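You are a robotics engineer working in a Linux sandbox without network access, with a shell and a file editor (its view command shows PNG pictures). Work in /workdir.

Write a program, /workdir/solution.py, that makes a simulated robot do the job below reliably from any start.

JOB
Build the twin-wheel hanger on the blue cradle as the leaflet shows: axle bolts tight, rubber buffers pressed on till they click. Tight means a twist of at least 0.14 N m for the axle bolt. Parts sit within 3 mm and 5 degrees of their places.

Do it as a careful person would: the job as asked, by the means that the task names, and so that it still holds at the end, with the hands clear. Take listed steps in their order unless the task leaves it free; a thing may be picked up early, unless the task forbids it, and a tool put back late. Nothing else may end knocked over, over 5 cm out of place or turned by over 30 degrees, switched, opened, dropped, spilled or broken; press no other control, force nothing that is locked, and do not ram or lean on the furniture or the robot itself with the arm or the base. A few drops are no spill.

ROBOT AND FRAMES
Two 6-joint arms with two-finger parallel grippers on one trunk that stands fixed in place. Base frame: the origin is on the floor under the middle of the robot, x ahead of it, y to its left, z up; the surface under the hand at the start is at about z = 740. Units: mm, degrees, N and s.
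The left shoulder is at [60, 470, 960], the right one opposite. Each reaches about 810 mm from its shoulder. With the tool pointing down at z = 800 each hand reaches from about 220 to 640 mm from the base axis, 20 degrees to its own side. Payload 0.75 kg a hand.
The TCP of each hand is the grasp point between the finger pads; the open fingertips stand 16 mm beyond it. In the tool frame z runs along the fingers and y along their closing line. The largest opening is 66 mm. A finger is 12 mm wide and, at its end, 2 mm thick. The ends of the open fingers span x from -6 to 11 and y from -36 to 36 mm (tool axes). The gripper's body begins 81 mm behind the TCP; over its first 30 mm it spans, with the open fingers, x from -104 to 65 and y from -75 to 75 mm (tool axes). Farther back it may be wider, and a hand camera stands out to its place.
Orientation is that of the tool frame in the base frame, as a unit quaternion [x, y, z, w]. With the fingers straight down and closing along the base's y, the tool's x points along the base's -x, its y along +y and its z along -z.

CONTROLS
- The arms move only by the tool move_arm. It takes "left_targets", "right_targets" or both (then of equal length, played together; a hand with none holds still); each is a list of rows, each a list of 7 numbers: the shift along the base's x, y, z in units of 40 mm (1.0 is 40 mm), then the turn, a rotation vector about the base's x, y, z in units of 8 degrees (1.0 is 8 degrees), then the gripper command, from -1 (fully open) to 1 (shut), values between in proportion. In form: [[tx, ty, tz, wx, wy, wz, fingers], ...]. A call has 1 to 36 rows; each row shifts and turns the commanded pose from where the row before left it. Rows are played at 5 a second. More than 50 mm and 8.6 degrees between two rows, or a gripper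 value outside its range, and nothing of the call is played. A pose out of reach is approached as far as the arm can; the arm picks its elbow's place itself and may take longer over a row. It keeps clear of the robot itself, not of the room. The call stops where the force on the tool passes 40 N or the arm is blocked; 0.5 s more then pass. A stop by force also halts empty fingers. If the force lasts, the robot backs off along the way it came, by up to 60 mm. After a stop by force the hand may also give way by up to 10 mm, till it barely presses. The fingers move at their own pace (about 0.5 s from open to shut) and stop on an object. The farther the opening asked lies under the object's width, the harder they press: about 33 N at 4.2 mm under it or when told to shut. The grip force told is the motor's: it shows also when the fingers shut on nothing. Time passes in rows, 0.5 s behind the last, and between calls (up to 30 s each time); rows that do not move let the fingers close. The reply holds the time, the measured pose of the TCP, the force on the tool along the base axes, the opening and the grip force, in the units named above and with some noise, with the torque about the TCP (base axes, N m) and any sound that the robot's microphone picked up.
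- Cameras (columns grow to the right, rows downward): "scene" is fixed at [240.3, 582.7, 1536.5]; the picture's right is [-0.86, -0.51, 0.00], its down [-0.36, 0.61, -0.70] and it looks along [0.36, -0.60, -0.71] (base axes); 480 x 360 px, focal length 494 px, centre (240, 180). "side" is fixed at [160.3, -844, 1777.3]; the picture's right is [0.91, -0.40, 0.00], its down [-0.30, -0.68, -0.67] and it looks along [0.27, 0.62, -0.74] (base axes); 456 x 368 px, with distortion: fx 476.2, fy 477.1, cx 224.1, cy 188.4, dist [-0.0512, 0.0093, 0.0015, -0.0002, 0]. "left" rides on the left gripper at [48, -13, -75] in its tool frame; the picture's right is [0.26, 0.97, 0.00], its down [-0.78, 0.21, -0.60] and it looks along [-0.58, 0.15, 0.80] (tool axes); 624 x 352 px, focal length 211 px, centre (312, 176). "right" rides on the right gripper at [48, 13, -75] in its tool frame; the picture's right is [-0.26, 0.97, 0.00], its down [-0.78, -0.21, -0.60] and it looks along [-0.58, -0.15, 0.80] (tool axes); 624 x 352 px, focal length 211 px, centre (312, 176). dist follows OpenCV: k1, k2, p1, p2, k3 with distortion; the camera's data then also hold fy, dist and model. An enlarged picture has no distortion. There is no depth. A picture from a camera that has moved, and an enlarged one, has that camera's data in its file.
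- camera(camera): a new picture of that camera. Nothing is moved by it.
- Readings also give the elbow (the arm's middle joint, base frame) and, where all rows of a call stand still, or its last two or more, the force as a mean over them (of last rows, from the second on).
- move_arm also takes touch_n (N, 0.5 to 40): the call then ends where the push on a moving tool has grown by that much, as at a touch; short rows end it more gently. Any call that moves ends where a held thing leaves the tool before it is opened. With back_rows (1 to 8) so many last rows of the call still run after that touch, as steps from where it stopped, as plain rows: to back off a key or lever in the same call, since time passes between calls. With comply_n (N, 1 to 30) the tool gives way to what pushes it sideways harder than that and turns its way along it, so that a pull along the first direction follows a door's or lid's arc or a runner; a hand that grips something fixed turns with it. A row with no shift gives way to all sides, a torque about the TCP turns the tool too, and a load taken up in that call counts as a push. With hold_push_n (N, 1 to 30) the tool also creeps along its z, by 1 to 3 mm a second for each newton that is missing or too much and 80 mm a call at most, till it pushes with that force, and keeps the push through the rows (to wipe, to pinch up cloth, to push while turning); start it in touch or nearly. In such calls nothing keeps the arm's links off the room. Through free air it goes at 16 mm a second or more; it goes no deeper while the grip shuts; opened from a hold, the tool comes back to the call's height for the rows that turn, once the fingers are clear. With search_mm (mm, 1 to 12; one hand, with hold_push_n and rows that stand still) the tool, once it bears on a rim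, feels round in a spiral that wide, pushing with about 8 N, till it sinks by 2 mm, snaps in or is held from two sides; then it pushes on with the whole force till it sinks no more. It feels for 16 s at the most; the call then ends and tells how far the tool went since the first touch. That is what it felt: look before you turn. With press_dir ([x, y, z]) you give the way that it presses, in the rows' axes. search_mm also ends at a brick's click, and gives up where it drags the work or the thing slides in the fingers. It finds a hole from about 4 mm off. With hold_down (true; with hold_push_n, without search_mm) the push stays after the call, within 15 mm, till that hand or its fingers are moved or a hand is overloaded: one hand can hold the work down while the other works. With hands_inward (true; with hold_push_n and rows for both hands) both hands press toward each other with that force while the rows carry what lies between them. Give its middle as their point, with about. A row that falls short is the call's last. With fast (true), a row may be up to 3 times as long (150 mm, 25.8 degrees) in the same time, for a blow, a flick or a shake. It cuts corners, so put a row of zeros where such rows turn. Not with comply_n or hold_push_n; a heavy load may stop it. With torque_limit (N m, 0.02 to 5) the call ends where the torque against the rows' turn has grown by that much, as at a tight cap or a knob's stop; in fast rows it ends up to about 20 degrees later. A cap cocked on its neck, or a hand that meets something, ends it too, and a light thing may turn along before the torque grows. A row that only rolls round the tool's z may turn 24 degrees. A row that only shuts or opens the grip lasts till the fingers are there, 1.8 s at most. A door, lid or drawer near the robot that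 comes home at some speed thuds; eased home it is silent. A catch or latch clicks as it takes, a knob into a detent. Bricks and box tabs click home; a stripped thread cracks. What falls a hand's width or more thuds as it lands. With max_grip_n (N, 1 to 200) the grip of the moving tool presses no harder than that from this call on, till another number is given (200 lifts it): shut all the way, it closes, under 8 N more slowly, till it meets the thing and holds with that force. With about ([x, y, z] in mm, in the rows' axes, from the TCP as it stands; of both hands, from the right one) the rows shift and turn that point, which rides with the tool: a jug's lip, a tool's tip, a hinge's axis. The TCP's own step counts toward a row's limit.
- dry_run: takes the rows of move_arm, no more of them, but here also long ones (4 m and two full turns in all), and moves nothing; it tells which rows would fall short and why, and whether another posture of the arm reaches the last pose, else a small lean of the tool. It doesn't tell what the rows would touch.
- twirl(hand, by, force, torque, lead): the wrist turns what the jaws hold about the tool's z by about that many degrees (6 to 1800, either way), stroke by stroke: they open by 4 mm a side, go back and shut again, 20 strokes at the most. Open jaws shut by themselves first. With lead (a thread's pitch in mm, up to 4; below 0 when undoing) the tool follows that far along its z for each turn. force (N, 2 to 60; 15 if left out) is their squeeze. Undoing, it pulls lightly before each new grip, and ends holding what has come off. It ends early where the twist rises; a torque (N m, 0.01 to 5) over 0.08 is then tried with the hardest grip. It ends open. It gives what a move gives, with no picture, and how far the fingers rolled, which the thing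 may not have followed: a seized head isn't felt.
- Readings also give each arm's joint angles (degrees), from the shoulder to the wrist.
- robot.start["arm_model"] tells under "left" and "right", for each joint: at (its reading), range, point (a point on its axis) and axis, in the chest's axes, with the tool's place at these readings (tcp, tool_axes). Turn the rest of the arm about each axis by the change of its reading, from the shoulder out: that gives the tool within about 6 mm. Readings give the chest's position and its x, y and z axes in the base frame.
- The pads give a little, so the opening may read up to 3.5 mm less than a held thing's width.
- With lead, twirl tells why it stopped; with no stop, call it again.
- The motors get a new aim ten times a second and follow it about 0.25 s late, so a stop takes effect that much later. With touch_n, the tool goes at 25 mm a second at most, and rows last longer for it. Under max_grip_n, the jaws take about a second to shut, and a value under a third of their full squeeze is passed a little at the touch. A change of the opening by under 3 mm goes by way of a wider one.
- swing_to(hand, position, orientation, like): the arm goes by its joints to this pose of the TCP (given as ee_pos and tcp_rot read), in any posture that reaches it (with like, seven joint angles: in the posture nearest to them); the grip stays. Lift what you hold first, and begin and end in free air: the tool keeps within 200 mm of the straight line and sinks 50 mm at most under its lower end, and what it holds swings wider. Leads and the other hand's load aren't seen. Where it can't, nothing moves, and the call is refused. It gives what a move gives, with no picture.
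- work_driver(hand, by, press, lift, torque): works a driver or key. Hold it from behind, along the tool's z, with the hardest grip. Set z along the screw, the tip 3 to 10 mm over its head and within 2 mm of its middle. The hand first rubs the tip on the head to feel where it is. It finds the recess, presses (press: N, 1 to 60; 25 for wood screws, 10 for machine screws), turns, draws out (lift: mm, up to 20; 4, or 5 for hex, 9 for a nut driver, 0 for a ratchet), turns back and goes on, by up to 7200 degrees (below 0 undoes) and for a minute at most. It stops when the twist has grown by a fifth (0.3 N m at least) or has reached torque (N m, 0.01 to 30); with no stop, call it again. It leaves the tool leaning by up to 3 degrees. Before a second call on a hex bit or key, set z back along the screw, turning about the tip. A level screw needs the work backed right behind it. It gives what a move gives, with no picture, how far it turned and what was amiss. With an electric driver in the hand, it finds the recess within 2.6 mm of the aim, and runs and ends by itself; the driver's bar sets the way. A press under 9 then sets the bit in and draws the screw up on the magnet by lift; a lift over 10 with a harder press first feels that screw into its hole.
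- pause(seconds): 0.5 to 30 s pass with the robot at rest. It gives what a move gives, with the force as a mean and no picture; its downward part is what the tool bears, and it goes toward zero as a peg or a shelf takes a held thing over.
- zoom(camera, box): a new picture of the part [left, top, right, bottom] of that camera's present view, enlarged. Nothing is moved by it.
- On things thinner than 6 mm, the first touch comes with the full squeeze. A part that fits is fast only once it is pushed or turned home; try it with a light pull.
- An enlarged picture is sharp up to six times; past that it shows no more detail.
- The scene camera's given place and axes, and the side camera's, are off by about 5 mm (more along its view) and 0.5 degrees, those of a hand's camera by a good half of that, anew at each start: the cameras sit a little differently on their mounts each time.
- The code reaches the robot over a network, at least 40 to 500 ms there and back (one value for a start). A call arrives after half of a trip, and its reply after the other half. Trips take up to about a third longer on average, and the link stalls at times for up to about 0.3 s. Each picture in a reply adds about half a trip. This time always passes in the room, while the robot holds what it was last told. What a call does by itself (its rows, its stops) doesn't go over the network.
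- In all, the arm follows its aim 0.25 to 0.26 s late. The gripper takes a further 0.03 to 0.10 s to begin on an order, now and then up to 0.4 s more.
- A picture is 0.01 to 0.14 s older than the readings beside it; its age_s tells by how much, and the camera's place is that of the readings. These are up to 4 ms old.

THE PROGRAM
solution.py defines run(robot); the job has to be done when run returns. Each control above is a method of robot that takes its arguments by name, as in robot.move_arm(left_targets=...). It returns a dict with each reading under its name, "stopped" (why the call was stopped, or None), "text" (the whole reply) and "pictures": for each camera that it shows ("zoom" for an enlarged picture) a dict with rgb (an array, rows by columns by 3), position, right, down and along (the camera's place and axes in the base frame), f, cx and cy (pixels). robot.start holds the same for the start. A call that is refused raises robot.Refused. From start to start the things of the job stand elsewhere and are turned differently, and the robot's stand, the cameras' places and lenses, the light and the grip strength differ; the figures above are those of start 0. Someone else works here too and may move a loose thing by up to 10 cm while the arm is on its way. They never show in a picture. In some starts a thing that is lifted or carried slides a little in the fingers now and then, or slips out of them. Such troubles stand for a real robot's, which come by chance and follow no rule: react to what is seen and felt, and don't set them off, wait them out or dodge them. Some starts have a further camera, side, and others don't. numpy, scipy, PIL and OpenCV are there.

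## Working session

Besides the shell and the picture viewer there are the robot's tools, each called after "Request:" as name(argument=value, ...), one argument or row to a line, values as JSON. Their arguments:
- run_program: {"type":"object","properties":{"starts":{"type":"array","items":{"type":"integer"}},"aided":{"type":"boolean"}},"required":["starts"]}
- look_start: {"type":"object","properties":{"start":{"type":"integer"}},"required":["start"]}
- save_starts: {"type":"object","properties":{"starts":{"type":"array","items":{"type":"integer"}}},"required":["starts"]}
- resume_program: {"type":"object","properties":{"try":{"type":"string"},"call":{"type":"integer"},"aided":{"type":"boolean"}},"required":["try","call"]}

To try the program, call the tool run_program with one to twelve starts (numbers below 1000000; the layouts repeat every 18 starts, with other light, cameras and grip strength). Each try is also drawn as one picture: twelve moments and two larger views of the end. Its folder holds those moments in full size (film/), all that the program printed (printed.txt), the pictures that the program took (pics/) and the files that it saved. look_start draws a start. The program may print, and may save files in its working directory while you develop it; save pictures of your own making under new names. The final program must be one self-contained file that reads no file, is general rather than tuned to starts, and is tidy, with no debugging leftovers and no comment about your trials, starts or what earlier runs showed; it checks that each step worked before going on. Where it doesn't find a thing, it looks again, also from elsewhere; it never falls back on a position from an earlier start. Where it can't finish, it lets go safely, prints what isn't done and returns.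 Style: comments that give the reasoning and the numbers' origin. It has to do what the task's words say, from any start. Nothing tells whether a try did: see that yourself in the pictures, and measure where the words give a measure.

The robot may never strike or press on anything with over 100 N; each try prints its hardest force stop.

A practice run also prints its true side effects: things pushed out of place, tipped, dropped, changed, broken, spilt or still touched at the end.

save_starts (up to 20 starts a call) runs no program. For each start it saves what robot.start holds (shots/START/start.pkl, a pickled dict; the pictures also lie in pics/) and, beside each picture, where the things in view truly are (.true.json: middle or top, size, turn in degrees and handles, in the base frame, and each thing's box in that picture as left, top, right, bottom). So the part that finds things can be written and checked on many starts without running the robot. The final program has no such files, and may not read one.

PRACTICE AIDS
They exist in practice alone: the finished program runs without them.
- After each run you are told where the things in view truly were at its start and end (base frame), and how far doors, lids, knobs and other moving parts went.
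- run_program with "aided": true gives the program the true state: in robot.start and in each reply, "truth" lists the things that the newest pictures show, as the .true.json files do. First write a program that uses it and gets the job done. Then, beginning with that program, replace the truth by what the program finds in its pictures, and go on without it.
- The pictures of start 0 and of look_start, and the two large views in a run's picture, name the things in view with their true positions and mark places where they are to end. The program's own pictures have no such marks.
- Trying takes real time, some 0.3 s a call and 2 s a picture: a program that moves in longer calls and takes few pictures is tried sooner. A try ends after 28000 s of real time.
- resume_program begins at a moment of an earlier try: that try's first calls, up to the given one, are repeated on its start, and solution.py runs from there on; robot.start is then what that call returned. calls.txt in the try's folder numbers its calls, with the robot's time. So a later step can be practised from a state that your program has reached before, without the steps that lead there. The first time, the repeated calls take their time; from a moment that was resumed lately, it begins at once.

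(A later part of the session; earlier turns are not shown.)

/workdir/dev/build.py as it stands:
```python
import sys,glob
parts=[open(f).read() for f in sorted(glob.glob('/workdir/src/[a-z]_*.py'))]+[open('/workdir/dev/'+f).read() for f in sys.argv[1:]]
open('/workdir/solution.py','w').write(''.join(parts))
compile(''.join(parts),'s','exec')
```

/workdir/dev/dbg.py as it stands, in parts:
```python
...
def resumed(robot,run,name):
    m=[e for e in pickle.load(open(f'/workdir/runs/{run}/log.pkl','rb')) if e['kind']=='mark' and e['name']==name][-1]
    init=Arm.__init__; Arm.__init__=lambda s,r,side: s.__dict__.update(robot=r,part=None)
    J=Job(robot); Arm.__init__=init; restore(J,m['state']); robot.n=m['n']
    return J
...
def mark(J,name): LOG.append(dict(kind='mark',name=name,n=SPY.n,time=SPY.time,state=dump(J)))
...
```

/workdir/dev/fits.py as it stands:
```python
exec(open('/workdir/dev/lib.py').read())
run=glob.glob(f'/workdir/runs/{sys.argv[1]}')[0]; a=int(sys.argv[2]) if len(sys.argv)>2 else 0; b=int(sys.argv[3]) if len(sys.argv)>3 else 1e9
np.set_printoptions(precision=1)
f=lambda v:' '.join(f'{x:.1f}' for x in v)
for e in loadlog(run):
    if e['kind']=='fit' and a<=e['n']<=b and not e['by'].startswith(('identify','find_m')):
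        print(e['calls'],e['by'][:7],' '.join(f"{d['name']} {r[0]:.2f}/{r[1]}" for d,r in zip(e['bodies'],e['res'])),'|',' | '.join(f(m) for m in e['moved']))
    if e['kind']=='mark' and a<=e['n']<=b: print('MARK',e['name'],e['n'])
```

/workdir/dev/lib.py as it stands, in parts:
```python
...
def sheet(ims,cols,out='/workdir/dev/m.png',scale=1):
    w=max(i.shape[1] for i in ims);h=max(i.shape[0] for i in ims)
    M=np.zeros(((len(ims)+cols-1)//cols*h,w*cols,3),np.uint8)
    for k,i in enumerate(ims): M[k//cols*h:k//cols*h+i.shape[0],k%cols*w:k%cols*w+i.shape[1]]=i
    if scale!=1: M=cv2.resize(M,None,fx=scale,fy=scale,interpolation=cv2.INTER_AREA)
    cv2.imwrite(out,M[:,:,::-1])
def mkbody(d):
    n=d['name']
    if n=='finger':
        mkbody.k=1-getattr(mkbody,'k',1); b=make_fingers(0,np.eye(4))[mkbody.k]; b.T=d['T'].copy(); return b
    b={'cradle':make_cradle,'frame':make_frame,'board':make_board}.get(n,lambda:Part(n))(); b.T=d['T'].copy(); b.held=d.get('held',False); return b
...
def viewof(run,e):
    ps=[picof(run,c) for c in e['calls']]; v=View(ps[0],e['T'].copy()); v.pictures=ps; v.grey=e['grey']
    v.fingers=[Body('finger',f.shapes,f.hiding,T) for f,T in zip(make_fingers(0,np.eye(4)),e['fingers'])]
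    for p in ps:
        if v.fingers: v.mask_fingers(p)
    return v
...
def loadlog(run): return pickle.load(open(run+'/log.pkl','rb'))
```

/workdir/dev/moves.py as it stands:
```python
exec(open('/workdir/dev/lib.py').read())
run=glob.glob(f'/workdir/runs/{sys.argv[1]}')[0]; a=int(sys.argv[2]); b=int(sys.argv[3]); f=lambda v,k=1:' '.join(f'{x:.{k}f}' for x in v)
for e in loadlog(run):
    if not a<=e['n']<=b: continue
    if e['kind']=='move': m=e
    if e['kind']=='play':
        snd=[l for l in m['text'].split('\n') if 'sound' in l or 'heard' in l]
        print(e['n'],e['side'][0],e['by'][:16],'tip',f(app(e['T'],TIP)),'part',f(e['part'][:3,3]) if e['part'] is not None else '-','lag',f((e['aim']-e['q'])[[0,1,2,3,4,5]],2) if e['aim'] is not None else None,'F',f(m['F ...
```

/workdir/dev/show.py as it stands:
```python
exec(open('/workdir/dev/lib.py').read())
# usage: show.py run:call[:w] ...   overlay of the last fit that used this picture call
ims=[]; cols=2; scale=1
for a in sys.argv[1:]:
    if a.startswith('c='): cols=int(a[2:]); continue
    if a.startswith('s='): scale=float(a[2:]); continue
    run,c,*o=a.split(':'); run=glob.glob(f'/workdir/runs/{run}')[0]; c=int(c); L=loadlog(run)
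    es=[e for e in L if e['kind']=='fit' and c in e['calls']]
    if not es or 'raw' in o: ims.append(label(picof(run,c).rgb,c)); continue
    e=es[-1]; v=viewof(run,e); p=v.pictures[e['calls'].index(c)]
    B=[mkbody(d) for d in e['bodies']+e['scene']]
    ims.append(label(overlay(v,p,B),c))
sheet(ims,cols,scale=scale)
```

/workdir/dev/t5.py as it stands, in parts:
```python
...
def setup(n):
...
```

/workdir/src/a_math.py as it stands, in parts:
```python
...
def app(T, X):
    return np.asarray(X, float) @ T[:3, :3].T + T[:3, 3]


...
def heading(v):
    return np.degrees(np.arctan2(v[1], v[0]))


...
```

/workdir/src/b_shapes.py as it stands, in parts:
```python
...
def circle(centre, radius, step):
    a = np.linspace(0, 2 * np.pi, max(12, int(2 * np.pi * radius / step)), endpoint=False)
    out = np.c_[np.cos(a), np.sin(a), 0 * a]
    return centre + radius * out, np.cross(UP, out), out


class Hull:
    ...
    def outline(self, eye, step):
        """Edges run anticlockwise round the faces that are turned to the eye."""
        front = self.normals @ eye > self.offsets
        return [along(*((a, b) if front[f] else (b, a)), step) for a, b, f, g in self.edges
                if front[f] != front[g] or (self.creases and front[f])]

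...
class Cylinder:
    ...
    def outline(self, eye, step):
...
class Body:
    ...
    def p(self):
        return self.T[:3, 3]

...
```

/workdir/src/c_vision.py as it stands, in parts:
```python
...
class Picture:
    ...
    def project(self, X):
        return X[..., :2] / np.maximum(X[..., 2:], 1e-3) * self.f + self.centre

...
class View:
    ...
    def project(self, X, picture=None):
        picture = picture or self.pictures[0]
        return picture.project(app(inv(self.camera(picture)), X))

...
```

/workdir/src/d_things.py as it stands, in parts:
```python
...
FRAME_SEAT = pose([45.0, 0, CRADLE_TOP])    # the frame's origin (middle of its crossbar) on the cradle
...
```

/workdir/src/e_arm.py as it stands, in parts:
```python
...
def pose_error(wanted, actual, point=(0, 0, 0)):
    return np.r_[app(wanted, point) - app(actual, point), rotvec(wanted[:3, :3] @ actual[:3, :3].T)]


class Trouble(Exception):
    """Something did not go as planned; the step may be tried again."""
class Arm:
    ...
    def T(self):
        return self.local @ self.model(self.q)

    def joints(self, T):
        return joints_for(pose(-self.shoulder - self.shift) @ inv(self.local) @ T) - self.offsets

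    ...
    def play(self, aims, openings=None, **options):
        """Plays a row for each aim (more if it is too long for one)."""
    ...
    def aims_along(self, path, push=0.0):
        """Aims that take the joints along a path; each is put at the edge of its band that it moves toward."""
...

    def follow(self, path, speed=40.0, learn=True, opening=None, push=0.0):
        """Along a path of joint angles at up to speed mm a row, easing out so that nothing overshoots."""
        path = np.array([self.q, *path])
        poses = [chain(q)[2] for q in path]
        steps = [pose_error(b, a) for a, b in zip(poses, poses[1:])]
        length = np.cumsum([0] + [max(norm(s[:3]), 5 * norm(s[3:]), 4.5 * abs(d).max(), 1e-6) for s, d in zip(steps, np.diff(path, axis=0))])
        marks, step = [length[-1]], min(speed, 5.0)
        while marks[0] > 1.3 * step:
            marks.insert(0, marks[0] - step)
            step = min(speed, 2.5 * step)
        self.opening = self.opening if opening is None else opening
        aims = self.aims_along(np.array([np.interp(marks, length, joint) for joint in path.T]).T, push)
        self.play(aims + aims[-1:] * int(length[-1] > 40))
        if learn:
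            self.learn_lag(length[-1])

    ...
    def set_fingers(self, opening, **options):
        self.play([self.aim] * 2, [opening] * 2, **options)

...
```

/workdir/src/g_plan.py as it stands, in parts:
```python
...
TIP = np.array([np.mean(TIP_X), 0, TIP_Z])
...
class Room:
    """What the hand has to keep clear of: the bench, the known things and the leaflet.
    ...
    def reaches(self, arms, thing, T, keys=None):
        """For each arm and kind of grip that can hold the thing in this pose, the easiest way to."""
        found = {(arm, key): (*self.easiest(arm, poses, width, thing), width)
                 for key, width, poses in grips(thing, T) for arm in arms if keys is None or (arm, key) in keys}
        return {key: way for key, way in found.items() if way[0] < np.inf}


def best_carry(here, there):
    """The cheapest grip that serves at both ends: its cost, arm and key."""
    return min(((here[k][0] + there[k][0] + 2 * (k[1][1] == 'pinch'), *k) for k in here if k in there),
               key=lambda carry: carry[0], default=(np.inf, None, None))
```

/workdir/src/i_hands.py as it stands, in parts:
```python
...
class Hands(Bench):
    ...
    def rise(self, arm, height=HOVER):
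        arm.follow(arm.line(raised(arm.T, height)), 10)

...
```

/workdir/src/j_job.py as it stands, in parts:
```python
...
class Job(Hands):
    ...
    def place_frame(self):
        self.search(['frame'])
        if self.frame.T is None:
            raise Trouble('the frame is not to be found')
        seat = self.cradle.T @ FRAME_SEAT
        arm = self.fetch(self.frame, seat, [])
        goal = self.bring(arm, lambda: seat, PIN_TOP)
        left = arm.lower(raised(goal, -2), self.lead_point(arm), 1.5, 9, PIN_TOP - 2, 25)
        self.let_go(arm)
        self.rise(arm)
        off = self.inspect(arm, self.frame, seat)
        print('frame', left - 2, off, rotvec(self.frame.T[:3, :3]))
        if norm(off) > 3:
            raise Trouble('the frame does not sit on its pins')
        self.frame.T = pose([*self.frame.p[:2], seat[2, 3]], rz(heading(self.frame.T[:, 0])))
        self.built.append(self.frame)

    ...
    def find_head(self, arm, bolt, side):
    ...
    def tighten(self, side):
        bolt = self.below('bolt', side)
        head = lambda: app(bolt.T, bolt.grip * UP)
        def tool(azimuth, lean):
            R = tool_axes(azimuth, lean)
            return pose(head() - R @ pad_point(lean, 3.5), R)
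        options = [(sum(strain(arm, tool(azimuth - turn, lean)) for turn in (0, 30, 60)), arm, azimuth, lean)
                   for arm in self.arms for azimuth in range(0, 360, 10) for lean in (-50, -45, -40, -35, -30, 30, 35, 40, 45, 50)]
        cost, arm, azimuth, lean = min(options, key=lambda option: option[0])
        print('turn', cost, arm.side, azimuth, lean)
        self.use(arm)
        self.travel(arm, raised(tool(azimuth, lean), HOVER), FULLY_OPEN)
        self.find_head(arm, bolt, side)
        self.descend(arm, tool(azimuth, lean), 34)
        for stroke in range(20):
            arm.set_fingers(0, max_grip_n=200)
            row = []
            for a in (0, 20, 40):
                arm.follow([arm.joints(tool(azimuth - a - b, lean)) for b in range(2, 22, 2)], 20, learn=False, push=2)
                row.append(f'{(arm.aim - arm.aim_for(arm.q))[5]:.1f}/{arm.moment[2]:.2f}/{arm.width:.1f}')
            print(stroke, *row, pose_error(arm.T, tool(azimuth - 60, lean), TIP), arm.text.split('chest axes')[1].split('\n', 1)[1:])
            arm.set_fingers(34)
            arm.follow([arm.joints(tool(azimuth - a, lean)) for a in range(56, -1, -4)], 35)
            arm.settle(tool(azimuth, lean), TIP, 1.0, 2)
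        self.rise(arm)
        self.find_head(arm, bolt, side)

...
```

View /workdir/runs/018_start0/film.png

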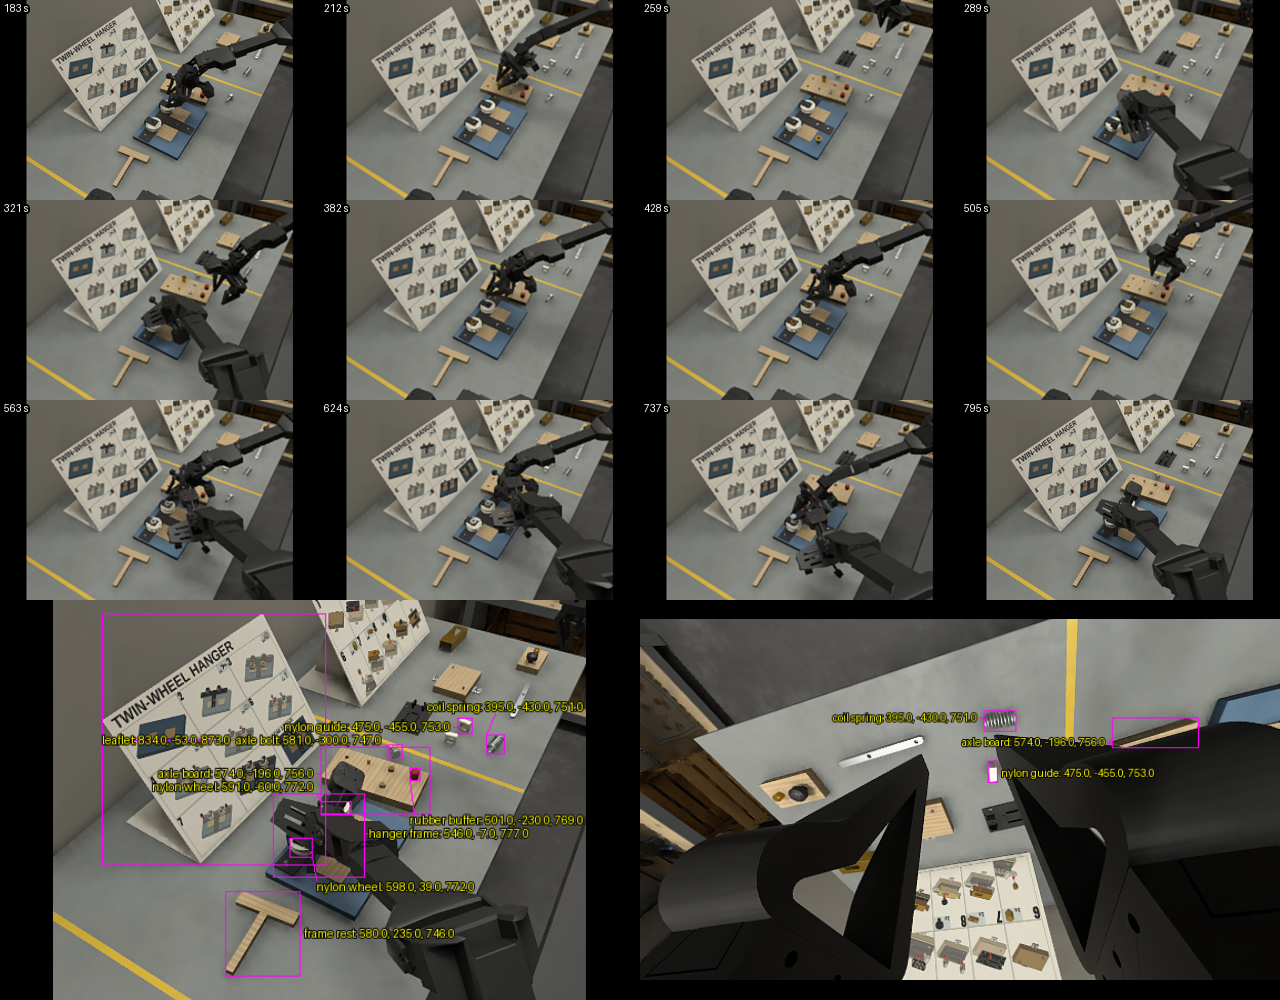

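```bash
cd /workdir; python3 - <<'EOF'
exec(open('/workdir/dev/lib.py').read())
L=loadlog('/workdir/runs/018_start0')
for e in L:
    if e['kind']=='move':
        t=e['text'].split('chest axes')[1].split('\n')[1:]
        if t: print(e['n'],t)
    if e['kind']=='play' and e['n']>=544: print(e['n'],e['q'].round(0))
EOF
python3 dev/moves.py 018_start0 418 447 | cut -c1-150; python3 dev/moves.py 018_start0 335 352 | cut -c1-150
```

```text
435 ['heard: snap']
544 [-48.  59.  51.  41.  47. 114.]
545 [-43.  53.  63.  30.  29. 137.]
547 ['stopped in row 7 (left hand): the held thing left the tool; the commanded pose is now the measured one']
547 [-39.  50.  68.   0.  21.  43.]
418 r nudge<lower tip 578.1 -109.8 779.0 part 574.5 -111.3 771.6 lag 0.16 -0.42 -0.27 -0.59 0.23 0.26 F 1 1 1 Mz -0.04 w 17.0 
419 r nudge<lower tip 577.9 -109.8 779.0 part 574.3 -111.3 771.7 lag 0.06 -0.40 -0.10 -0.42 0.10 0.41 F -1 -0 2 Mz 0.02 w 17.0 
420 r nudge<lower tip 577.9 -109.8 779.0 part 574.4 -111.3 771.6 lag 0.05 -0.25 -0.27 -0.48 0.41 0.42 F -0 1 3 Mz 0.01 w 17.0 
421 r nudge<lower tip 577.7 -110.0 778.3 part 574.2 -111.6 770.9 lag -0.01 -0.32 -0.24 -0.38 0.47 0.36 F -2 1 4 Mz 0.04 w 17.0 
422 r nudge<lower tip 576.9 -110.1 778.4 part 573.3 -111.7 771.0 lag -0.11 -0.23 -0.19 -0.36 0.19 0.23 F 0 1 4 Mz 0.03 w 17.0 
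423 r nudge<lower tip 576.9 -110.0 778.2 part 573.3 -111.6 770.8 lag -0.11 -0.20 -0.26 -0.61 0.20 0.21 F 0 2 3 Mz -0.01 w 17.0 
424 r nudge<lower tip 576.9 -109.9 778.0 part 573.4 -111.5 770.6 lag -0.21 -0.22 -0.28 -0.49 0.17 0.06 F 1 2 2 Mz -0.03 w 17.0 
425 r nudge<lower tip 576.9 -109.8 776.8 part 573.4 -111.5 769.4 lag -0.20 -0.29 -0.35 -0.72 0.35 0.14 F 1 2 2 Mz 0.0 w 17.0 
426 r nudge<lower tip 576.9 -109.9 776.5 part 573.4 -111.6 769.1 lag -0.24 -0.16 -0.51 -0.76 0.46 0.21 F 1 2 2 Mz 0.0 w 17.0 
427 r nudge<lower tip 576.9 -109.9 774.3 part 573.4 -111.6 766.9 lag -0.29 -0.20 -0.71 -0.68 0.77 0.03 F -2 0 3 Mz 0.0 w 17.0 
428 r nudge<lower tip 576.9 -109.8 773.7 part 573.5 -111.5 766.3 lag -0.37 -0.18 -0.74 -0.37 0.78 0.13 F -2 -0 3 Mz 0.03 w 17.0 
429 r nudge<lower tip 576.8 -109.7 773.2 part 573.3 -111.5 765.8 lag -0.36 -0.16 -0.67 -0.48 0.65 0.22 F -1 1 2 Mz 0.03 w 17.0 
430 r nudge<lower tip 576.7 -109.8 772.8 part 573.2 -111.6 765.4 lag -0.40 -0.13 -0.65 -0.34 0.55 0.11 F -0 1 2 Mz 0.03 w 17.0 
431 r nudge<lower tip 576.6 -109.8 772.4 part 573.1 -111.6 765.0 lag -0.41 -0.04 -0.74 -0.32 0.58 0.08 F -0 1 2 Mz 0.02 w 17.0 
432 r nudge<lower tip 576.7 -109.7 771.2 part 573.2 -111.5 763.8 lag -0.41 -0.09 -0.72 -0.29 0.63 0.04 F -0 1 2 Mz 0.01 w 17.0 
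433 r nudge<lower tip 576.7 -109.8 770.1 part 573.3 -111.6 762.7 lag -0.40 -0.07 -0.80 -0.26 0.73 -0.01 F -1 1 2 Mz 0.02 w 17.0 
434 r nudge<lower tip 576.7 -110.0 769.2 part 573.3 -111.8 761.8 lag -0.39 -0.02 -0.90 -0.23 0.83 -0.04 F -1 0 1 Mz 0.03 w 17.0 
435 r nudge<lower tip 576.6 -109.6 768.4 part 573.1 -111.4 761.1 lag -0.43 -0.35 -0.13 -0.41 -0.01 0.17 F -2 0 1 Mz -0.01 w 17.0  heard: snap
436 r nudge<lower tip 576.8 -109.5 767.9 part 573.3 -111.3 760.6 lag -0.38 -0.32 -0.18 -0.52 0.12 0.25 F -2 0 5 Mz -0.02 w 17.2 
437 r nudge<lower tip 576.8 -109.5 767.9 part 573.3 -111.3 760.6 lag -0.38 -0.26 -0.20 -0.52 0.10 0.25 F -2 -1 5 Mz -0.04 w 17.2 
438 r set_fingers<plac tip 576.9 -109.5 767.9 part 573.4 -111.3 760.6 lag -0.38 -0.29 -0.15 -0.50 0.06 0.13 F -3 -1 5 Mz 0.01 w 16.8 
439 r follow<place_buf tip 576.9 -109.5 767.8 part 573.4 -111.3 760.5 lag 0.37 0.29 -0.73 -0.07 0.09 -0.37 F -3 -2 6 Mz -0.06 w 16.8 
440 r follow<place_buf tip 577.2 -109.4 767.7 part 573.7 -111.2 760.4 lag 0.40 0.69 -0.20 -0.10 0.01 -0.19 F -6 -4 12 Mz -0.03 w 16.8 
441 r follow<place_buf tip 577.4 -109.6 767.5 part 573.8 -111.4 760.2 lag 0.40 1.02 0.49 -0.02 -0.43 -0.07 F -8 -5 16 Mz -0.06 w 16.8 
442 r follow<place_buf tip 577.4 -109.6 767.4 part 573.8 -111.4 760.1 lag 0.39 1.70 0.39 0.13 0.06 -0.04 F -6 -6 19 Mz -0.08 w 16.8 
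443 r follow<place_buf tip 577.6 -109.7 767.3 part 574.0 -111.6 760.0 lag 0.34 2.24 0.59 0.52 0.21 -0.34 F -5 -6 23 Mz -0.1 w 16.8 
444 r follow<place_buf tip 577.6 -109.7 767.2 part 574.0 -111.6 759.9 lag 0.40 2.87 0.60 0.44 0.62 -0.24 F -7 -6 25 Mz -0.07 w 16.8 
445 r follow<place_buf tip 577.7 -109.6 767.1 part 574.0 -111.5 759.8 lag 0.41 3.31 1.04 0.44 0.52 -0.24 F -7 -5 27 Mz -0.07 w 16.8 
446 r relax<place_buff tip 578.1 -109.0 767.3 part 574.4 -110.8 760.1 lag 0.22 -1.38 -0.56 -0.44 -0.11 0.18 F -3 -3 0 Mz 0.04 w 16.8 
447 r set_fingers<let_ tip 578.1 -109.6 767.6 part 574.5 -111.5 760.3 lag 0.18 -1.29 -0.71 -0.10 -0.12 -0.04 F -2 -2 -0 Mz 0.01 w 28.8 
335 r nudge<settle tip 580.4 50.9 791.4 part 575.4 46.6 791.7 lag 0.43 -0.60 -1.27 -0.25 0.04 0.29 F -3 -5 1 Mz 0.03 w 21.2 
336 r nudge<settle tip 579.8 51.4 791.1 part 574.8 47.0 791.5 lag 0.49 -0.67 -1.04 -1.09 -0.07 1.13 F -4 -5 -0 Mz 0.01 w 21.2 
337 r set_fingers<let_ tip 579.7 51.8 792.0 part 574.7 47.4 792.3 lag 0.47 -0.54 -1.27 -0.99 0.23 0.74 F 1 3 -0 Mz 0.0 w 31.3 
338 r nudge<lower tip 578.8 51.6 790.0 part - lag 0.33 -0.67 -0.97 -0.47 -0.26 0.36 F -3 -4 -0 Mz 0.06 w 31.3 
339 r nudge<lower tip 578.7 52.3 789.8 part - lag 0.31 -0.68 -0.91 -0.99 -0.19 0.70 F -4 -4 1 Mz -0.01 w 31.3 
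340 r nudge<lower tip 579.2 51.4 788.5 part - lag 0.31 -0.86 -0.55 -1.03 -0.57 1.11 F -4 -4 1 Mz 0.01 w 31.3 
341 r set_fingers<squa tip 580.4 51.0 789.1 part - lag 0.41 -0.89 -0.46 -1.09 -0.48 1.28 F -2 -4 2 Mz -0.02 w 21.2 
342 r set_fingers<squa tip 580.8 50.6 789.3 part - lag 0.40 -0.85 -0.58 -0.49 -0.33 1.07 F -0 0 1 Mz 0.01 w 31.3 
343 r follow<rise tip 579.6 51.3 820.5 part - lag 0.28 -2.58 -0.10 -0.89 0.12 0.68 F 3 5 -2 Mz 0.03 w 31.3 
346 l follow<travel tip 317.3 472.6 987.2 part - lag -0.42 -0.87 -0.01 0.19 -0.09 -0.83 F 3 -0 -0 Mz -0.02 w 65.7 
349 r follow<travel tip 541.4 -225.9 805.2 part - lag -0.06 -0.50 0.06 0.39 -0.23 -0.42 F -1 -0 2 Mz 0.01 w 65.9 
352 r follow<descend tip 544.2 -225.0 776.4 part - lag -0.02 -1.00 0.10 0.50 -0.50 -0.29 F -1 -1 0 Mz 0.03 w 45.4 
```

```bash
cd /workdir; python3 - <<'EOF'
s=open('src/e_arm.py').read()
s=s.replace("""        path = np.array([self.q, *path])
""","""        path = np.array([self.q, *path])
        if abs(np.diff(path, axis=0)).max() > 90:
            raise Trouble(f'the {self.side} wrist would have to turn over on its way')
""")
open('src/e_arm.py','w').write(s)
s=open('src/j_job.py').read()
s=s.replace("for lean in (-50, -45, -40, -35, -30, 30, 35, 40, 45, 50)]","for lean in (30, 35, 40, 45, 50)]")
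s=s.replace("for stroke in range(20):","for stroke in range(16):")
open('src/j_job.py','w').write(s)
EOF
cat > dev/x.py <<'EOF'
def dev(robot):
    J=resumed(robot,'018_start0','bolt1')
    J.tighten(1); mark(J,'tight1')
EOF
python3 dev/build.py dbg.py x.py
```

```text
(no output)
```

Request:
resume_program(
  try="018_start0",
  call=527,
)

```text
start 0: the program ran to its end; ended at 1028 s after 126 calls; force stops 0; side effects: none; picture: runs/019_start0/film.png
truly, at the start (base frame, mm): hanger frame middle [592.0, 225.0, 767.0], turned -76.0 degrees; nylon wheel middle [421.0, 29.0, 749.0], turned 155.0 degrees; brass bush middle [598.0, -167.0, 773.0], turned -84.0 degrees; axle washer middle [548.0, -172.0, 770.0], turned -84.0 degrees; nylon wheel middle [410.0, -346.0, 749.0], turned 171.0 degrees; brass bush middle [603.0, -219.0, 773.0], turned -84.0 degrees; axle washer middle [553.0, -224.0, 770.0], turned -84.0 degrees; axle bolt middle [581.0, -300.0, 747.0], turned -135.0 degrees; rubber buffer middle [498.0, -177.0, 769.0], turned -84.0 degrees; axle bolt middle [407.0, -231.0, 747.0], turned -14.0 degrees; rubber buffer middle [503.0, -229.0, 769.0], turned -84.0 degrees; coil spring middle [395.0, -430.0, 751.0], turned -95.0 degrees; nylon guide middle [485.0, -395.0, 753.0], turned -84.0 degrees; nylon guide middle [475.0, -455.0, 753.0], turned -98.0 degrees; axle board middle [575.0, -195.0, 756.0], turned -84.0 degrees; latch plate middle [595.0, -435.0, 749.0], turned -87.0 degrees
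truly, at the end (base frame, mm): hanger frame middle [537.0, -1.0, 770.0], turned -91.0 degrees; nylon wheel middle [587.0, 48.0, 769.0], turned 104.0 degrees; brass bush middle [586.0, 48.0, 773.0], turned -1.0 degrees; axle washer middle [586.0, 48.0, 788.0], turned -133.0 degrees; nylon wheel middle [584.0, -52.0, 769.0], turned 13.0 degrees; brass bush middle [584.0, -52.0, 773.0], turned -134.0 degrees; axle washer middle [585.0, -51.0, 788.0], turned -154.0 degrees; axle bolt middle [581.0, -300.0, 747.0], turned -135.0 degrees; rubber buffer middle [583.0, -108.0, 770.0], turned 171.0 degrees; axle bolt middle [586.0, 48.0, 778.0], turned -70.0 degrees; rubber buffer middle [501.0, -230.0, 769.0], turned -84.0 degrees; frame rest middle [580.0, 235.0, 746.0], turned -173.0 degrees; axle board middle [574.0, -196.0, 756.0], turned -84.0 degrees; leaflet middle [834.0, -53.0, 873.0], turned -92.0 degrees; coil spring middle [395.0, -430.0, 751.0], turned -95.0 degrees; nylon guide middle [475.0, -455.0, 753.0], turned -98.0 degrees
turn 14.796833700497283 left 350 35
head (0.6404494382022472, 178) [-0.1 -0.2  3.6] [-0.1 -0.8  4. ]
0 0.1/0.04/18.1 -0.0/0.02/17.8 0.5/0.07/17.8 [-0.2  0.2 -1.6  0.3 -0.2  0.4] []
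1 0.1/0.04/17.8 0.4/0.07/17.8 0.3/0.05/17.8 [-0.4 -0.7 -1.4  0.2 -0.1  0.1] []
2 0.5/0.05/17.8 0.2/0.01/17.8 0.4/0.05/17.8 [-1.2  0.6 -2.2  0.5  0.5 -0.3] []
3 0.5/0.02/17.8 -0.3/-0.03/17.8 0.6/0.03/17.8 [-0.9 -0.4 -0.7  0.4 -0.2  0.2] []
4 0.6/0.05/17.8 0.4/0.06/17.8 0.1/0.09/17.8 [-1.3  0.1 -2.   0.4 -0.4  0.1] []
5 -0.3/0.01/17.8 0.5/0.09/17.8 -0.0/0.01/17.8 [ 0.2 -1.5 -0.1 -0.  -0.1 -0.2] []
6 0.3/0.02/17.8 -0.2/0.06/17.8 0.9/0.03/17.8 [ 0.9 -0.9 -1.1  0.2  0.1  0.3] []
7 0.1/0.03/17.8 0.5/0.04/17.8 0.7/0.05/17.8 [ 0.6 -0.6 -0.6  0.2 -0.1  0.3] []
8 0.7/0.06/17.8 1.4/0.06/17.8 0.6/0.05/17.8 [ 0.7 -0.1 -0.9  0.2  0.   0.2] []
9 0.4/0.02/17.8 0.4/-0.02/17.8 0.7/0.08/17.8 [ 0.6 -0.5 -0.6  0.2 -0.1  0.5] []
10 0.3/0.06/17.8 0.9/0.02/17.8 1.1/0.07/17.8 [ 0.6 -0.7 -0.1  0.3 -0.1  0.5] []
11 0.7/0.06/17.8 1.4/0.08/17.8 0.9/0.06/17.8 [ 0.7 -0.7 -1.2  0.4 -0.1  0.2] []
12 0.5/0.01/17.8 1.0/0.08/17.8 1.1/0.07/17.8 [ 0.8 -1.1 -0.4  0.2 -0.1  0.6] []
13 0.5/0.02/17.8 0.4/0.01/17.8 1.4/0.07/17.8 [ 0.6 -0.1 -1.5  0.7  0.1  0.4] []
14 1.0/0.06/17.8 0.6/-0.05/17.8 0.6/0.04/17.8 [ 0.6  0.7 -0.9  0.2  0.2  0.3] []
15 0.2/0.03/17.8 1.3/0.01/17.8 1.0/0.04/17.8 [ 0.5 -0.2  0.2  0.2  0.1  0.5] []
head (0.6973684210526315, 152) [-1.2 -0.7  1.2] [ 0.2  0.1 19.2]
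calls 653 sim 1027 real 610 cpu 3 {'move_arm': 603, 'camera': 3, 'zoom': 2}
```

```bash
cd /workdir; python3 dev/fits.py 019_start0 528; python3 dev/show.py 019_start0:531 019_start0:653 018_start0:490 018_start0:492 c=2
```

```text
[530, 531] sight cradle 0.99/149 frame 0.86/321 | -2.4 -1.2 -0.7 0.3 -0.6 0.3 | -0.3 0.2 -0.0 -0.0 0.0 -0.3
[530, 531] find_he bolt 0.62/178 | -0.3 -0.3 1.9 0.2 -0.3 3.9
[530, 531] find_he bolt 0.64/178 | -0.6 -0.2 2.1 0.2 -0.7 -15.7
[530, 531] find_he bolt 0.52/178 | -0.1 -0.2 1.6 -0.3 -0.2 19.7
[652, 653] sight cradle 0.99/150 frame 0.87/322 | -2.6 -1.1 -0.4 0.3 -0.5 0.3 | 0.1 0.1 -0.0 -0.0 0.0 -0.5
[652, 653] find_he bolt 0.45/178 | -0.9 -0.8 -0.5 0.2 -0.1 -0.2
[652, 653] find_he bolt 0.70/152 | -1.1 -0.8 -0.3 0.1 0.1 -0.2
[652, 653] find_he bolt 0.69/152 | -1.1 -0.8 -0.3 0.1 -0.0 -20.1
MARK tight1 653
```

View /workdir/dev/m.png

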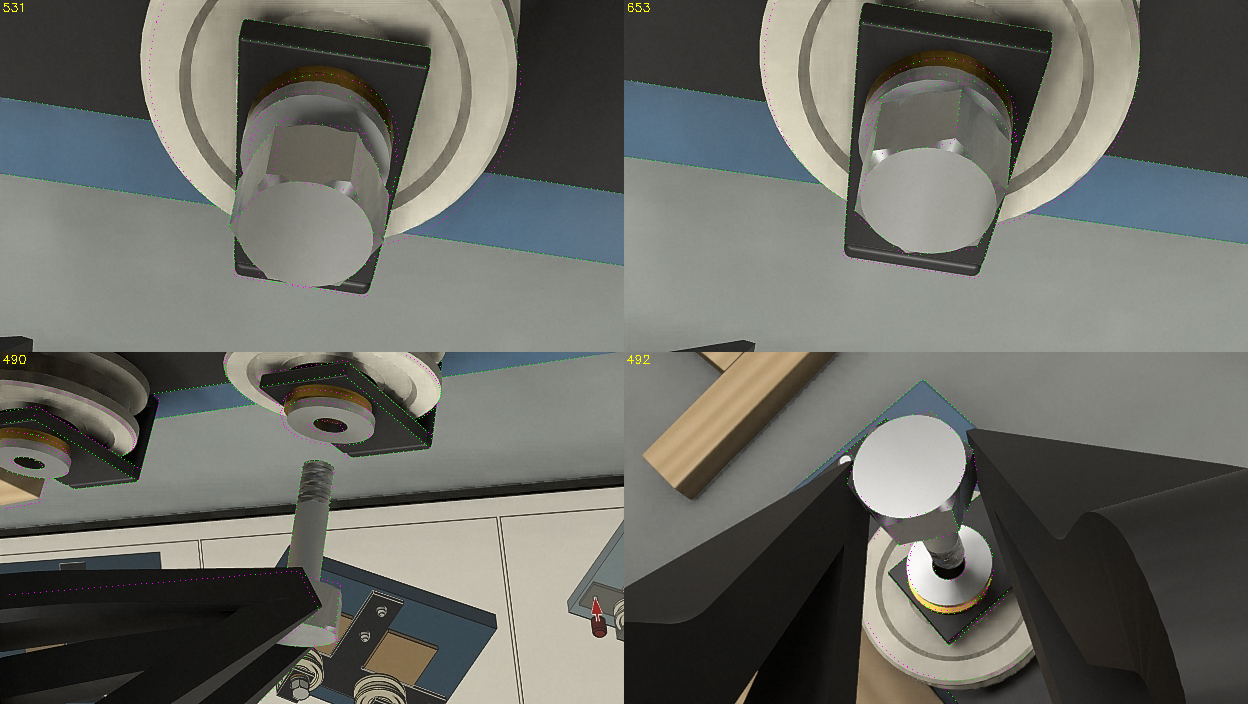

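```bash
cd /workdir; python3 - <<'EOF'
s=open('src/e_arm.py').read()
old=s[s.index("        self.opening = self.opening if opening is None else opening"):s.index("        if learn:")]
new='''        self.opening = self.opening if opening is None else opening
        aims = self.aims_along(np.array([np.interp(marks, length, joint) for joint in path.T]).T, push)
        self.play([self.aim] * fingers_first + aims + aims[-1:] * int(length[-1] > 40))
'''
s=s.replace(old,new).replace("opening=None, push=0.0):","opening=None, push=0.0, fingers_first=False):")
open('src/e_arm.py','w').write(s)
s=open('src/j_job.py').read()
a=s.index("        for stroke in range(16):"); b=s.index("        self.rise(arm)\n        self.find_head(arm, bolt, side)\n\n    def place_buffer")
s=s[:a]+'''        arm.play([arm.aim], max_grip_n=200)
        after = 0
        for stroke in range(26):
            row, part = [], 60 if stroke < 13 else 15 if not after else 10
            for a in range(0, 60, part):
                arm.follow([arm.joints(tool(azimuth - a - b, lean)) for b in range(5, part + 1, 5)], 40, False, 0, 2, a == 0)
                row.append(f'{arm.moment[2]:.2f}/{arm.moment @ -arm.T[:3, 2]:.2f}/{arm.width:.1f}' + ''.join(arm.text.split('chest axes')[1].split('\\n')[1:]))
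                after += arm.moment[2] > 0.2
            print(stroke, *row, pose_error(arm.T, tool(azimuth - 60, lean), TIP)[:3])
            if after > 5:
                break
            arm.follow([arm.joints(tool(azimuth - a, lean)) for a in range(55, -1, -5)], 40, True, 34, 0, True)
        arm.set_fingers(34)
'''+s[b:]
open('src/j_job.py','w').write(s)
EOF
python3 dev/build.py dbg.py x.py
```

```text
(no output)
```

Request:
resume_program(
  try="018_start0",
  call=527,
)

```text
start 0: the program ran to its end; ended at 976 s after 85 calls; force stops 0; side effects: none; picture: runs/020_start0/film.png
truly, at the start (base frame, mm): hanger frame middle [592.0, 225.0, 767.0], turned -76.0 degrees; nylon wheel middle [421.0, 29.0, 749.0], turned 155.0 degrees; brass bush middle [598.0, -167.0, 773.0], turned -84.0 degrees; axle washer middle [548.0, -172.0, 770.0], turned -84.0 degrees; nylon wheel middle [410.0, -346.0, 749.0], turned 171.0 degrees; brass bush middle [603.0, -219.0, 773.0], turned -84.0 degrees; axle washer middle [553.0, -224.0, 770.0], turned -84.0 degrees; axle bolt middle [581.0, -300.0, 747.0], turned -135.0 degrees; rubber buffer middle [498.0, -177.0, 769.0], turned -84.0 degrees; axle bolt middle [407.0, -231.0, 747.0], turned -14.0 degrees; rubber buffer middle [503.0, -229.0, 769.0], turned -84.0 degrees; coil spring middle [395.0, -430.0, 751.0], turned -95.0 degrees; nylon guide middle [485.0, -395.0, 753.0], turned -84.0 degrees; nylon guide middle [475.0, -455.0, 753.0], turned -98.0 degrees; axle board middle [575.0, -195.0, 756.0], turned -84.0 degrees; latch plate middle [595.0, -435.0, 749.0], turned -87.0 degrees
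truly, at the end (base frame, mm): hanger frame middle [537.0, -1.0, 770.0], turned -92.0 degrees; nylon wheel middle [587.0, 48.0, 769.0], turned 103.0 degrees; brass bush middle [587.0, 47.0, 773.0], turned -3.0 degrees; axle washer middle [587.0, 48.0, 788.0], turned -138.0 degrees; nylon wheel middle [584.0, -52.0, 769.0], turned 12.0 degrees; axle washer middle [583.0, -53.0, 788.0], turned -155.0 degrees; axle bolt middle [581.0, -300.0, 747.0], turned -135.0 degrees; rubber buffer middle [582.0, -109.0, 770.0], turned 170.0 degrees; axle bolt middle [587.0, 47.0, 778.0], turned 126.0 degrees; rubber buffer middle [501.0, -230.0, 769.0], turned -84.0 degrees; frame rest middle [580.0, 235.0, 746.0], turned -173.0 degrees; axle board middle [574.0, -196.0, 756.0], turned -84.0 degrees; leaflet middle [834.0, -53.0, 873.0], turned -92.0 degrees; coil spring middle [395.0, -430.0, 751.0], turned -95.0 degrees; nylon guide middle [475.0, -455.0, 753.0], turned -98.0 degrees; nylon guide middle [485.0, -395.0, 753.0], turned -84.0 degrees
turn 14.796833700497283 left 350 35
head (0.6853932584269663, 178) [ 0.1 -0.4  3.5] [-0.3 -0.8  4. ]
0 0.02/-0.11/17.8 [-0.8  0.4 -1. ]
1 0.06/-0.10/17.8 [-0.5 -0.1 -0.5]
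2 0.09/-0.09/17.8 [-1.  -0.2 -1.2]
3 0.03/-0.11/17.8 [ 0.2 -0.5  0.1]
4 0.03/-0.14/17.8 [-0.7 -1.2 -0.1]
5 0.02/0.02/17.8 [-0.2 -1.  -0. ]
6 0.02/-0.14/17.8 [-1.  -0.6 -0.6]
7 0.06/-0.11/17.8 [-1.  -1.2 -0. ]
8 0.06/-0.05/17.8 [-0.9 -0.3 -0. ]
9 0.06/-0.08/17.8 [-1.1 -0.6 -1. ]
10 0.01/-0.10/17.8 [-0.9 -0.8 -0.8]
11 0.06/0.01/17.8 [-0.1 -1.8 -0.5]
12 0.06/-0.07/17.8 [ 0.8 -1.6  0.5]
13 0.05/-0.03/17.8 0.01/-0.09/17.8 0.05/-0.08/17.8 0.03/0.00/17.8 [-0.6 -0.4 -0.7]
14 0.03/-0.04/17.8 0.02/-0.10/17.8 0.10/-0.01/17.8 0.05/-0.08/17.8 [-0.4 -1.8 -0. ]
15 0.00/-0.08/17.8 0.07/0.01/17.8 0.04/0.05/17.8 0.02/-0.11/17.8 [-0.5 -1.6  0.2]
16 0.03/-0.02/17.8 0.06/-0.04/17.8 0.04/0.04/17.8 0.07/0.08/17.8 [ 1.1 -2.2 -0.1]
17 0.02/-0.09/17.8 0.01/-0.04/17.8 0.03/-0.10/17.8 -0.04/0.01/17.8 [-0.4 -1.3 -0.5]
18 0.06/-0.03/17.8 0.16/0.08/17.8 0.30/0.26/18.5 0.35/0.21/19.7 [ 0.2 -2.  -0.3]
19 0.21/0.07/20.4 -0.08/-0.13/19.9 -0.16/-0.18/18.9 0.13/0.13/17.8 0.29/0.31/18.7 0.48/0.24/19.7 [ 0.2 -2.7  0.5]
20 0.22/0.13/20.4 -0.04/-0.11/20.2 -0.18/-0.13/18.9 -0.03/-0.03/17.8 0.30/0.32/18.5 0.31/0.31/19.5 [ 0.5 -0.3 -0.5]
head (0.7286821705426356, 129) [ 1.5 -0.6 -0.2] [ 0.3  0.4 36.3]
calls 612 sim 975 real 539 cpu 2 {'move_arm': 532, 'camera': 2, 'zoom': 3}
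```

```bash
cd /workdir; python3 - <<'EOF'
exec(open('/workdir/dev/lib.py').read())
run='/workdir/runs/018_start0'; L=loadlog(run); ims=[]
for c,box_ in ((474,(162,26,462,326)),(490,(200,40,500,340))):
    e=[e for e in L if e['kind']=='fit' and c in e['calls']][-1]; v=viewof(run,e); p=v.pictures[e['calls'].index(c)]
    b=mkbody(e['bodies'][0]); x0,y0,x1,y1=box_; k=2
    im=cv2.resize(p.rgb[y0:y1,x0:x1],None,fx=k,fy=k,interpolation=cv2.INTER_CUBIC).copy()
    X,_,_=b.outline(v.p,0.7)
    for u in (v.project(X,p)-[x0,y0])*k: cv2.circle(im,(int(u[0]),int(u[1])),1,(0,255,0),-1)
    for z in range(-3,4):
        u=(v.project(app(b.T,[0,0,z]),p)-[x0,y0])*k; cv2.circle(im,(int(u[0]),int(u[1])),2,(255,0,0),-1)
    ims.append(im)
sheet(ims,2)
EOF
```

```text
(no output)
```

View /workdir/dev/m.png

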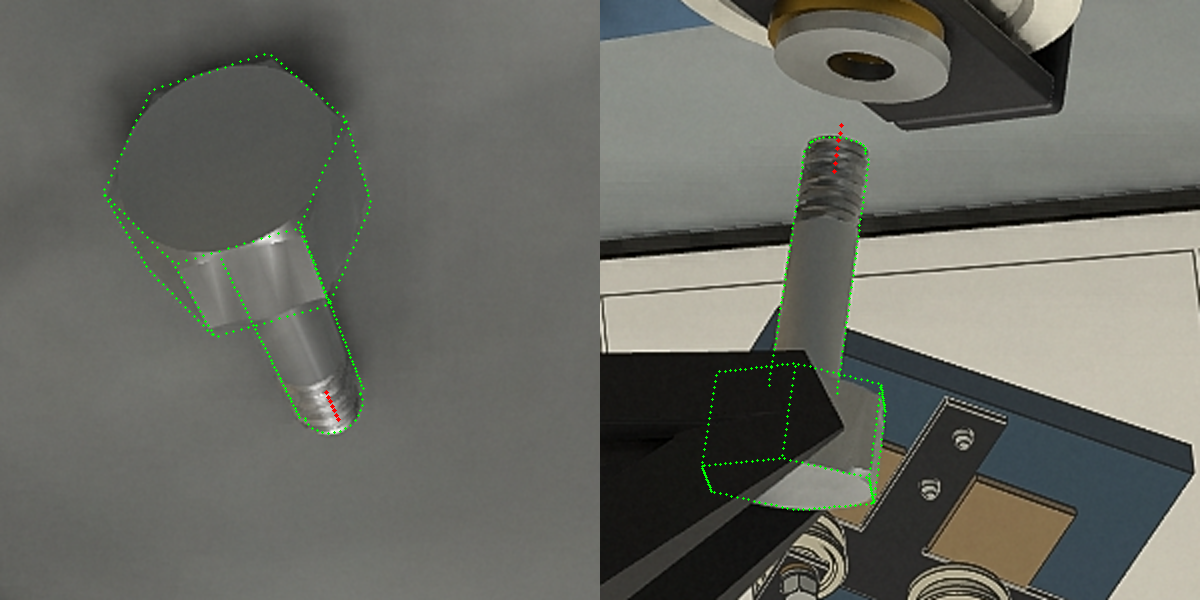

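```bash
cd /workdir; cat dev/t7.py; sed -n 1,20p dev/lib.py; sed -n 1,16p dev/t5.py
```

```text
from t5 import *
def d(c): return f"{c[1].side[0]}{c[2][0]}{str(c[2][1])[0]}:{c[0]:.1f}" if c[1] else '--'
for n in map(int,sys.argv[1:]):
    t0=time.time(); arms,cr,fr,bo,P=setup(n); out=[]
    B=[p for p in P if p.name=='bolt']
    # push the cradle off bolts that it overlaps
    for p in B:
        X=app(p.T,np.array(hexagon(19,30.5)+hexagon(19,41.2)+hexagon(7,0)))
        for k in range(30):
            if cr.gap(X)>0.3: break
            l=app(inv(cr.T),p.middle); cr.T[:2,3]-=.5*(np.array([np.sign(l[0]),0]) if abs(l[0])-90>abs(l[1])-122 else np.array([0,np.sign(l[1])]))
    seat=cr.T@FRAME_SEAT; fr.T=seat; W=[]
    for s in (1,-1):
        w=Part('wheel'); w.T=seat@pose([0,s*50,4]); W.append(w)
    room=Room([cr,fr,bo,*W,*B],max(cr.p[0]+95,max(p.middle[0]+30 for p in B)))
    for p,s in zip(sorted(B,key=lambda p:-p.p[1]),(1,-1)):
        goal=seat@pose([0,s*AXLE_Y,4]); a=room.reaches(arms,p,p.T); b=room.reaches(arms,p,goal); c=best_carry(a,b); o=d(c)
        if c[0]>8:
            best=(np.inf,)
            for yaw in range(0,360,45):
                S=cr.T@pose([-66,s*70,CRADLE_TOP])@p.resting(80,yaw); c2=best_carry(room.reaches(arms,p,S,b),b)
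                if c2[0]<best[0]:
                    c1=best_carry(a,room.reaches(arms,p,S,a))
                    if c1[0]+c2[0]<best[0]: best=(c1[0]+c2[0],c1,c2)
            o+='('+(d(best[1])+'>'+d(best[2]) if len(best)>1 else f'-- {len(a)} {len(b)}')+')'
        out.append(f'{p.middle[:2].round()} '+o)
    print(n,' | '.join(out),round(time.time()-t0),flush=True)
import glob as _g
for _f in sorted(_g.glob('/workdir/src/[a-y]_*.py')): exec(compile(open(_f).read(),_f,'exec'))
import json,pickle,glob,sys,time
np.set_printoptions(precision=2,suppress=True,linewidth=200)
def loadpic(png):
    d=json.load(open(png[:-4]+'.json')); d['rgb']=cv2.imread(png)[:,:,::-1].copy(); return d
def overlay(view,pic,bodies,scene=(),s=1):
    im=cv2.resize(pic.rgb,None,fx=s,fy=s,interpolation=cv2.INTER_CUBIC).copy()
    for b in bodies:
        e=Edges(view,pic,b,list(bodies)+list(scene))
        if not len(e): continue
        pl,cl=peaks(e.profile(3)); ok=((abs(pl)<1.3)&(cl>.25)).any(1)
        for (u,v),k in zip(e.uv*s,ok): cv2.circle(im,(int(u),int(v)),0 if s==1 else 1,(0,255,0) if k else (255,0,255),-1)
    return im
def sheet(ims,cols,out='/workdir/dev/m.png',scale=1):
    w=max(i.shape[1] for i in ims);h=max(i.shape[0] for i in ims)
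    M=np.zeros(((len(ims)+cols-1)//cols*h,w*cols,3),np.uint8)
    for k,i in enumerate(ims): M[k//cols*h:k//cols*h+i.shape[0],k%cols*w:k%cols*w+i.shape[1]]=i
    if scale!=1: M=cv2.resize(M,None,fx=scale,fy=scale,interpolation=cv2.INTER_AREA)
    cv2.imwrite(out,M[:,:,::-1])
from off import *
Ls=pickle.load(open('layouts.pkl','rb'))
def setup(n):
    R=FakeRobot(n); arms=[Arm(R,s) for s in SIDES]; T=Ls[n]['things']
    def f(name):
        r=[]
        for t in T:
            if t['name']==name and not any(norm(np.subtract(t['centre'],q['centre']))<3 for q in r): r.append(t)
        return r
    cr=make_cradle(); cr.T=pose([*Ls[n]['cradle'],BENCH]); fr=make_frame(); t=f('hanger frame')[0]
    fr.T=pose(t['centre'],rz(t['yaw']+90))@pose([48.5,0,-14])
    bo=make_board(); t=(f('axle board') or [dict(centre=[510,-240],yaw=-90)])[0]; bo.T=pose([*t['centre'][:2],BENCH],rz(t['yaw']+90)); P=[]
    for name,(x,z) in ON_BOARD.items():
        for y in BOARD_ROWS: p=Part(name); p.T=bo.T@pose([x,y,z]); P.append(p)
    for t in f('nylon wheel'): p=Part('wheel'); p.T=pose([*t['centre'][:2],BENCH]); P.append(p)
    for t in f('axle bolt'): p=Part('bolt'); p.T=pose([*t['centre'][:2],BENCH])@p.resting(80,t['yaw']-90); P.append(p)
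```

```bash
cd /workdir/dev; cat > t9.py <<'EOF'
from t5 import *
def d(c): return f"{c[1].side[0]}{c[2][0]}{c[2][1]}:{c[0]:.1f}" if c[1] else '--'
for n in range(18):
    t0=time.time(); arms,cr,fr,bo,P=setup(n); seat=cr.T@FRAME_SEAT
    room=Room([cr,fr,bo,*P],max(cr.p[0]+95,app(fr.T,fr.corners)[:,0].max()+12))
    a=room.reaches(arms,fr,fr.T); b=room.reaches(arms,fr,seat); c=best_carry(a,b)
    best=lambda r:{k:round(min(v[0] for kk,v in r.items() if (kk[0].side[0],*kk[1][1])==k),1) for k in sorted({(kk[0].side[0],*kk[1][1]) for kk in r})}
    print(n,cr.p[:2].round(),fr.p[:2].round(),round(heading(fr.T[:,0])),d(c),(best(a),best(b)) if c[0]>9 else '',round(time.time()-t0,1))
EOF
OMP_NUM_THREADS=1 python3 t9.py 2>&1 | sed 's/np.float64//g'
```

```text
0 [536.   0.] [639. 237.] 14 l-35(1, 180):4.7  0.2
1 [486.  -6.] [497. 265.] 88 l-30(1, 180):2.2  0.2
2 [494. 102.] [372. 374.] 137 l-10(1, 180):0.4  0.2
3 [486. -52.] [509. 259.] 72 l-40(1, 180):5.4  0.3
4 [432.  -6.] [504. 244.] 18 l-15(1, 180):0.9  0.3
5 [486.  54.] [336. 294.] 142 l-15(1, 180):0.7  0.2
6 [546.  -4.] [477. 254.] -176 l-30(1, 180):16.4 ({('l', -1, 0): (0.4), ('l', -1, 180): (0.1), ('l', 1, 0): (0.3), ('l', 1, 180): (0.1)}, {('l', 1, 0): (7.7), ('l', 1, 180): (3.6), ('r', -1, 0): (7.0), ('r', -1, 180): (3.1)}) 0.2
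7 [438.  84.] [390. 367.] 22 l0(1, 0):0.3  0.3
8 [484.   4.] [514. 164.] -96 l-30(1, 180):2.3  0.2
9 [432. -14.] [400. 257.] 157 l-20(1, 180):0.9  0.2
10 [544.  40.] [417. 248.] -82 l-30(1, 180):3.0  0.2
11 [482. -54.] [420. 188.] -108 l-40(1, 180):5.8  0.3
12 [484.  96.] [516. 350.] 28 l-10(1, 180):0.5  0.3
13 [488.  -4.] [443. 269.] 120 l-30(1, 180):2.1  0.4
14 [492. 152.] [417. 373.] -129 l0(1, 0):0.3  0.3
15 [490.  96.] [395. 340.] -104 l-10(1, 180):0.4  0.3
16 [490. -52.] [439. 227.] 76 l-40(1, 180):5.6  0.3
17 [446.  54.] [397. 224.] -106 l-10(1, 180):0.4  0.3
```

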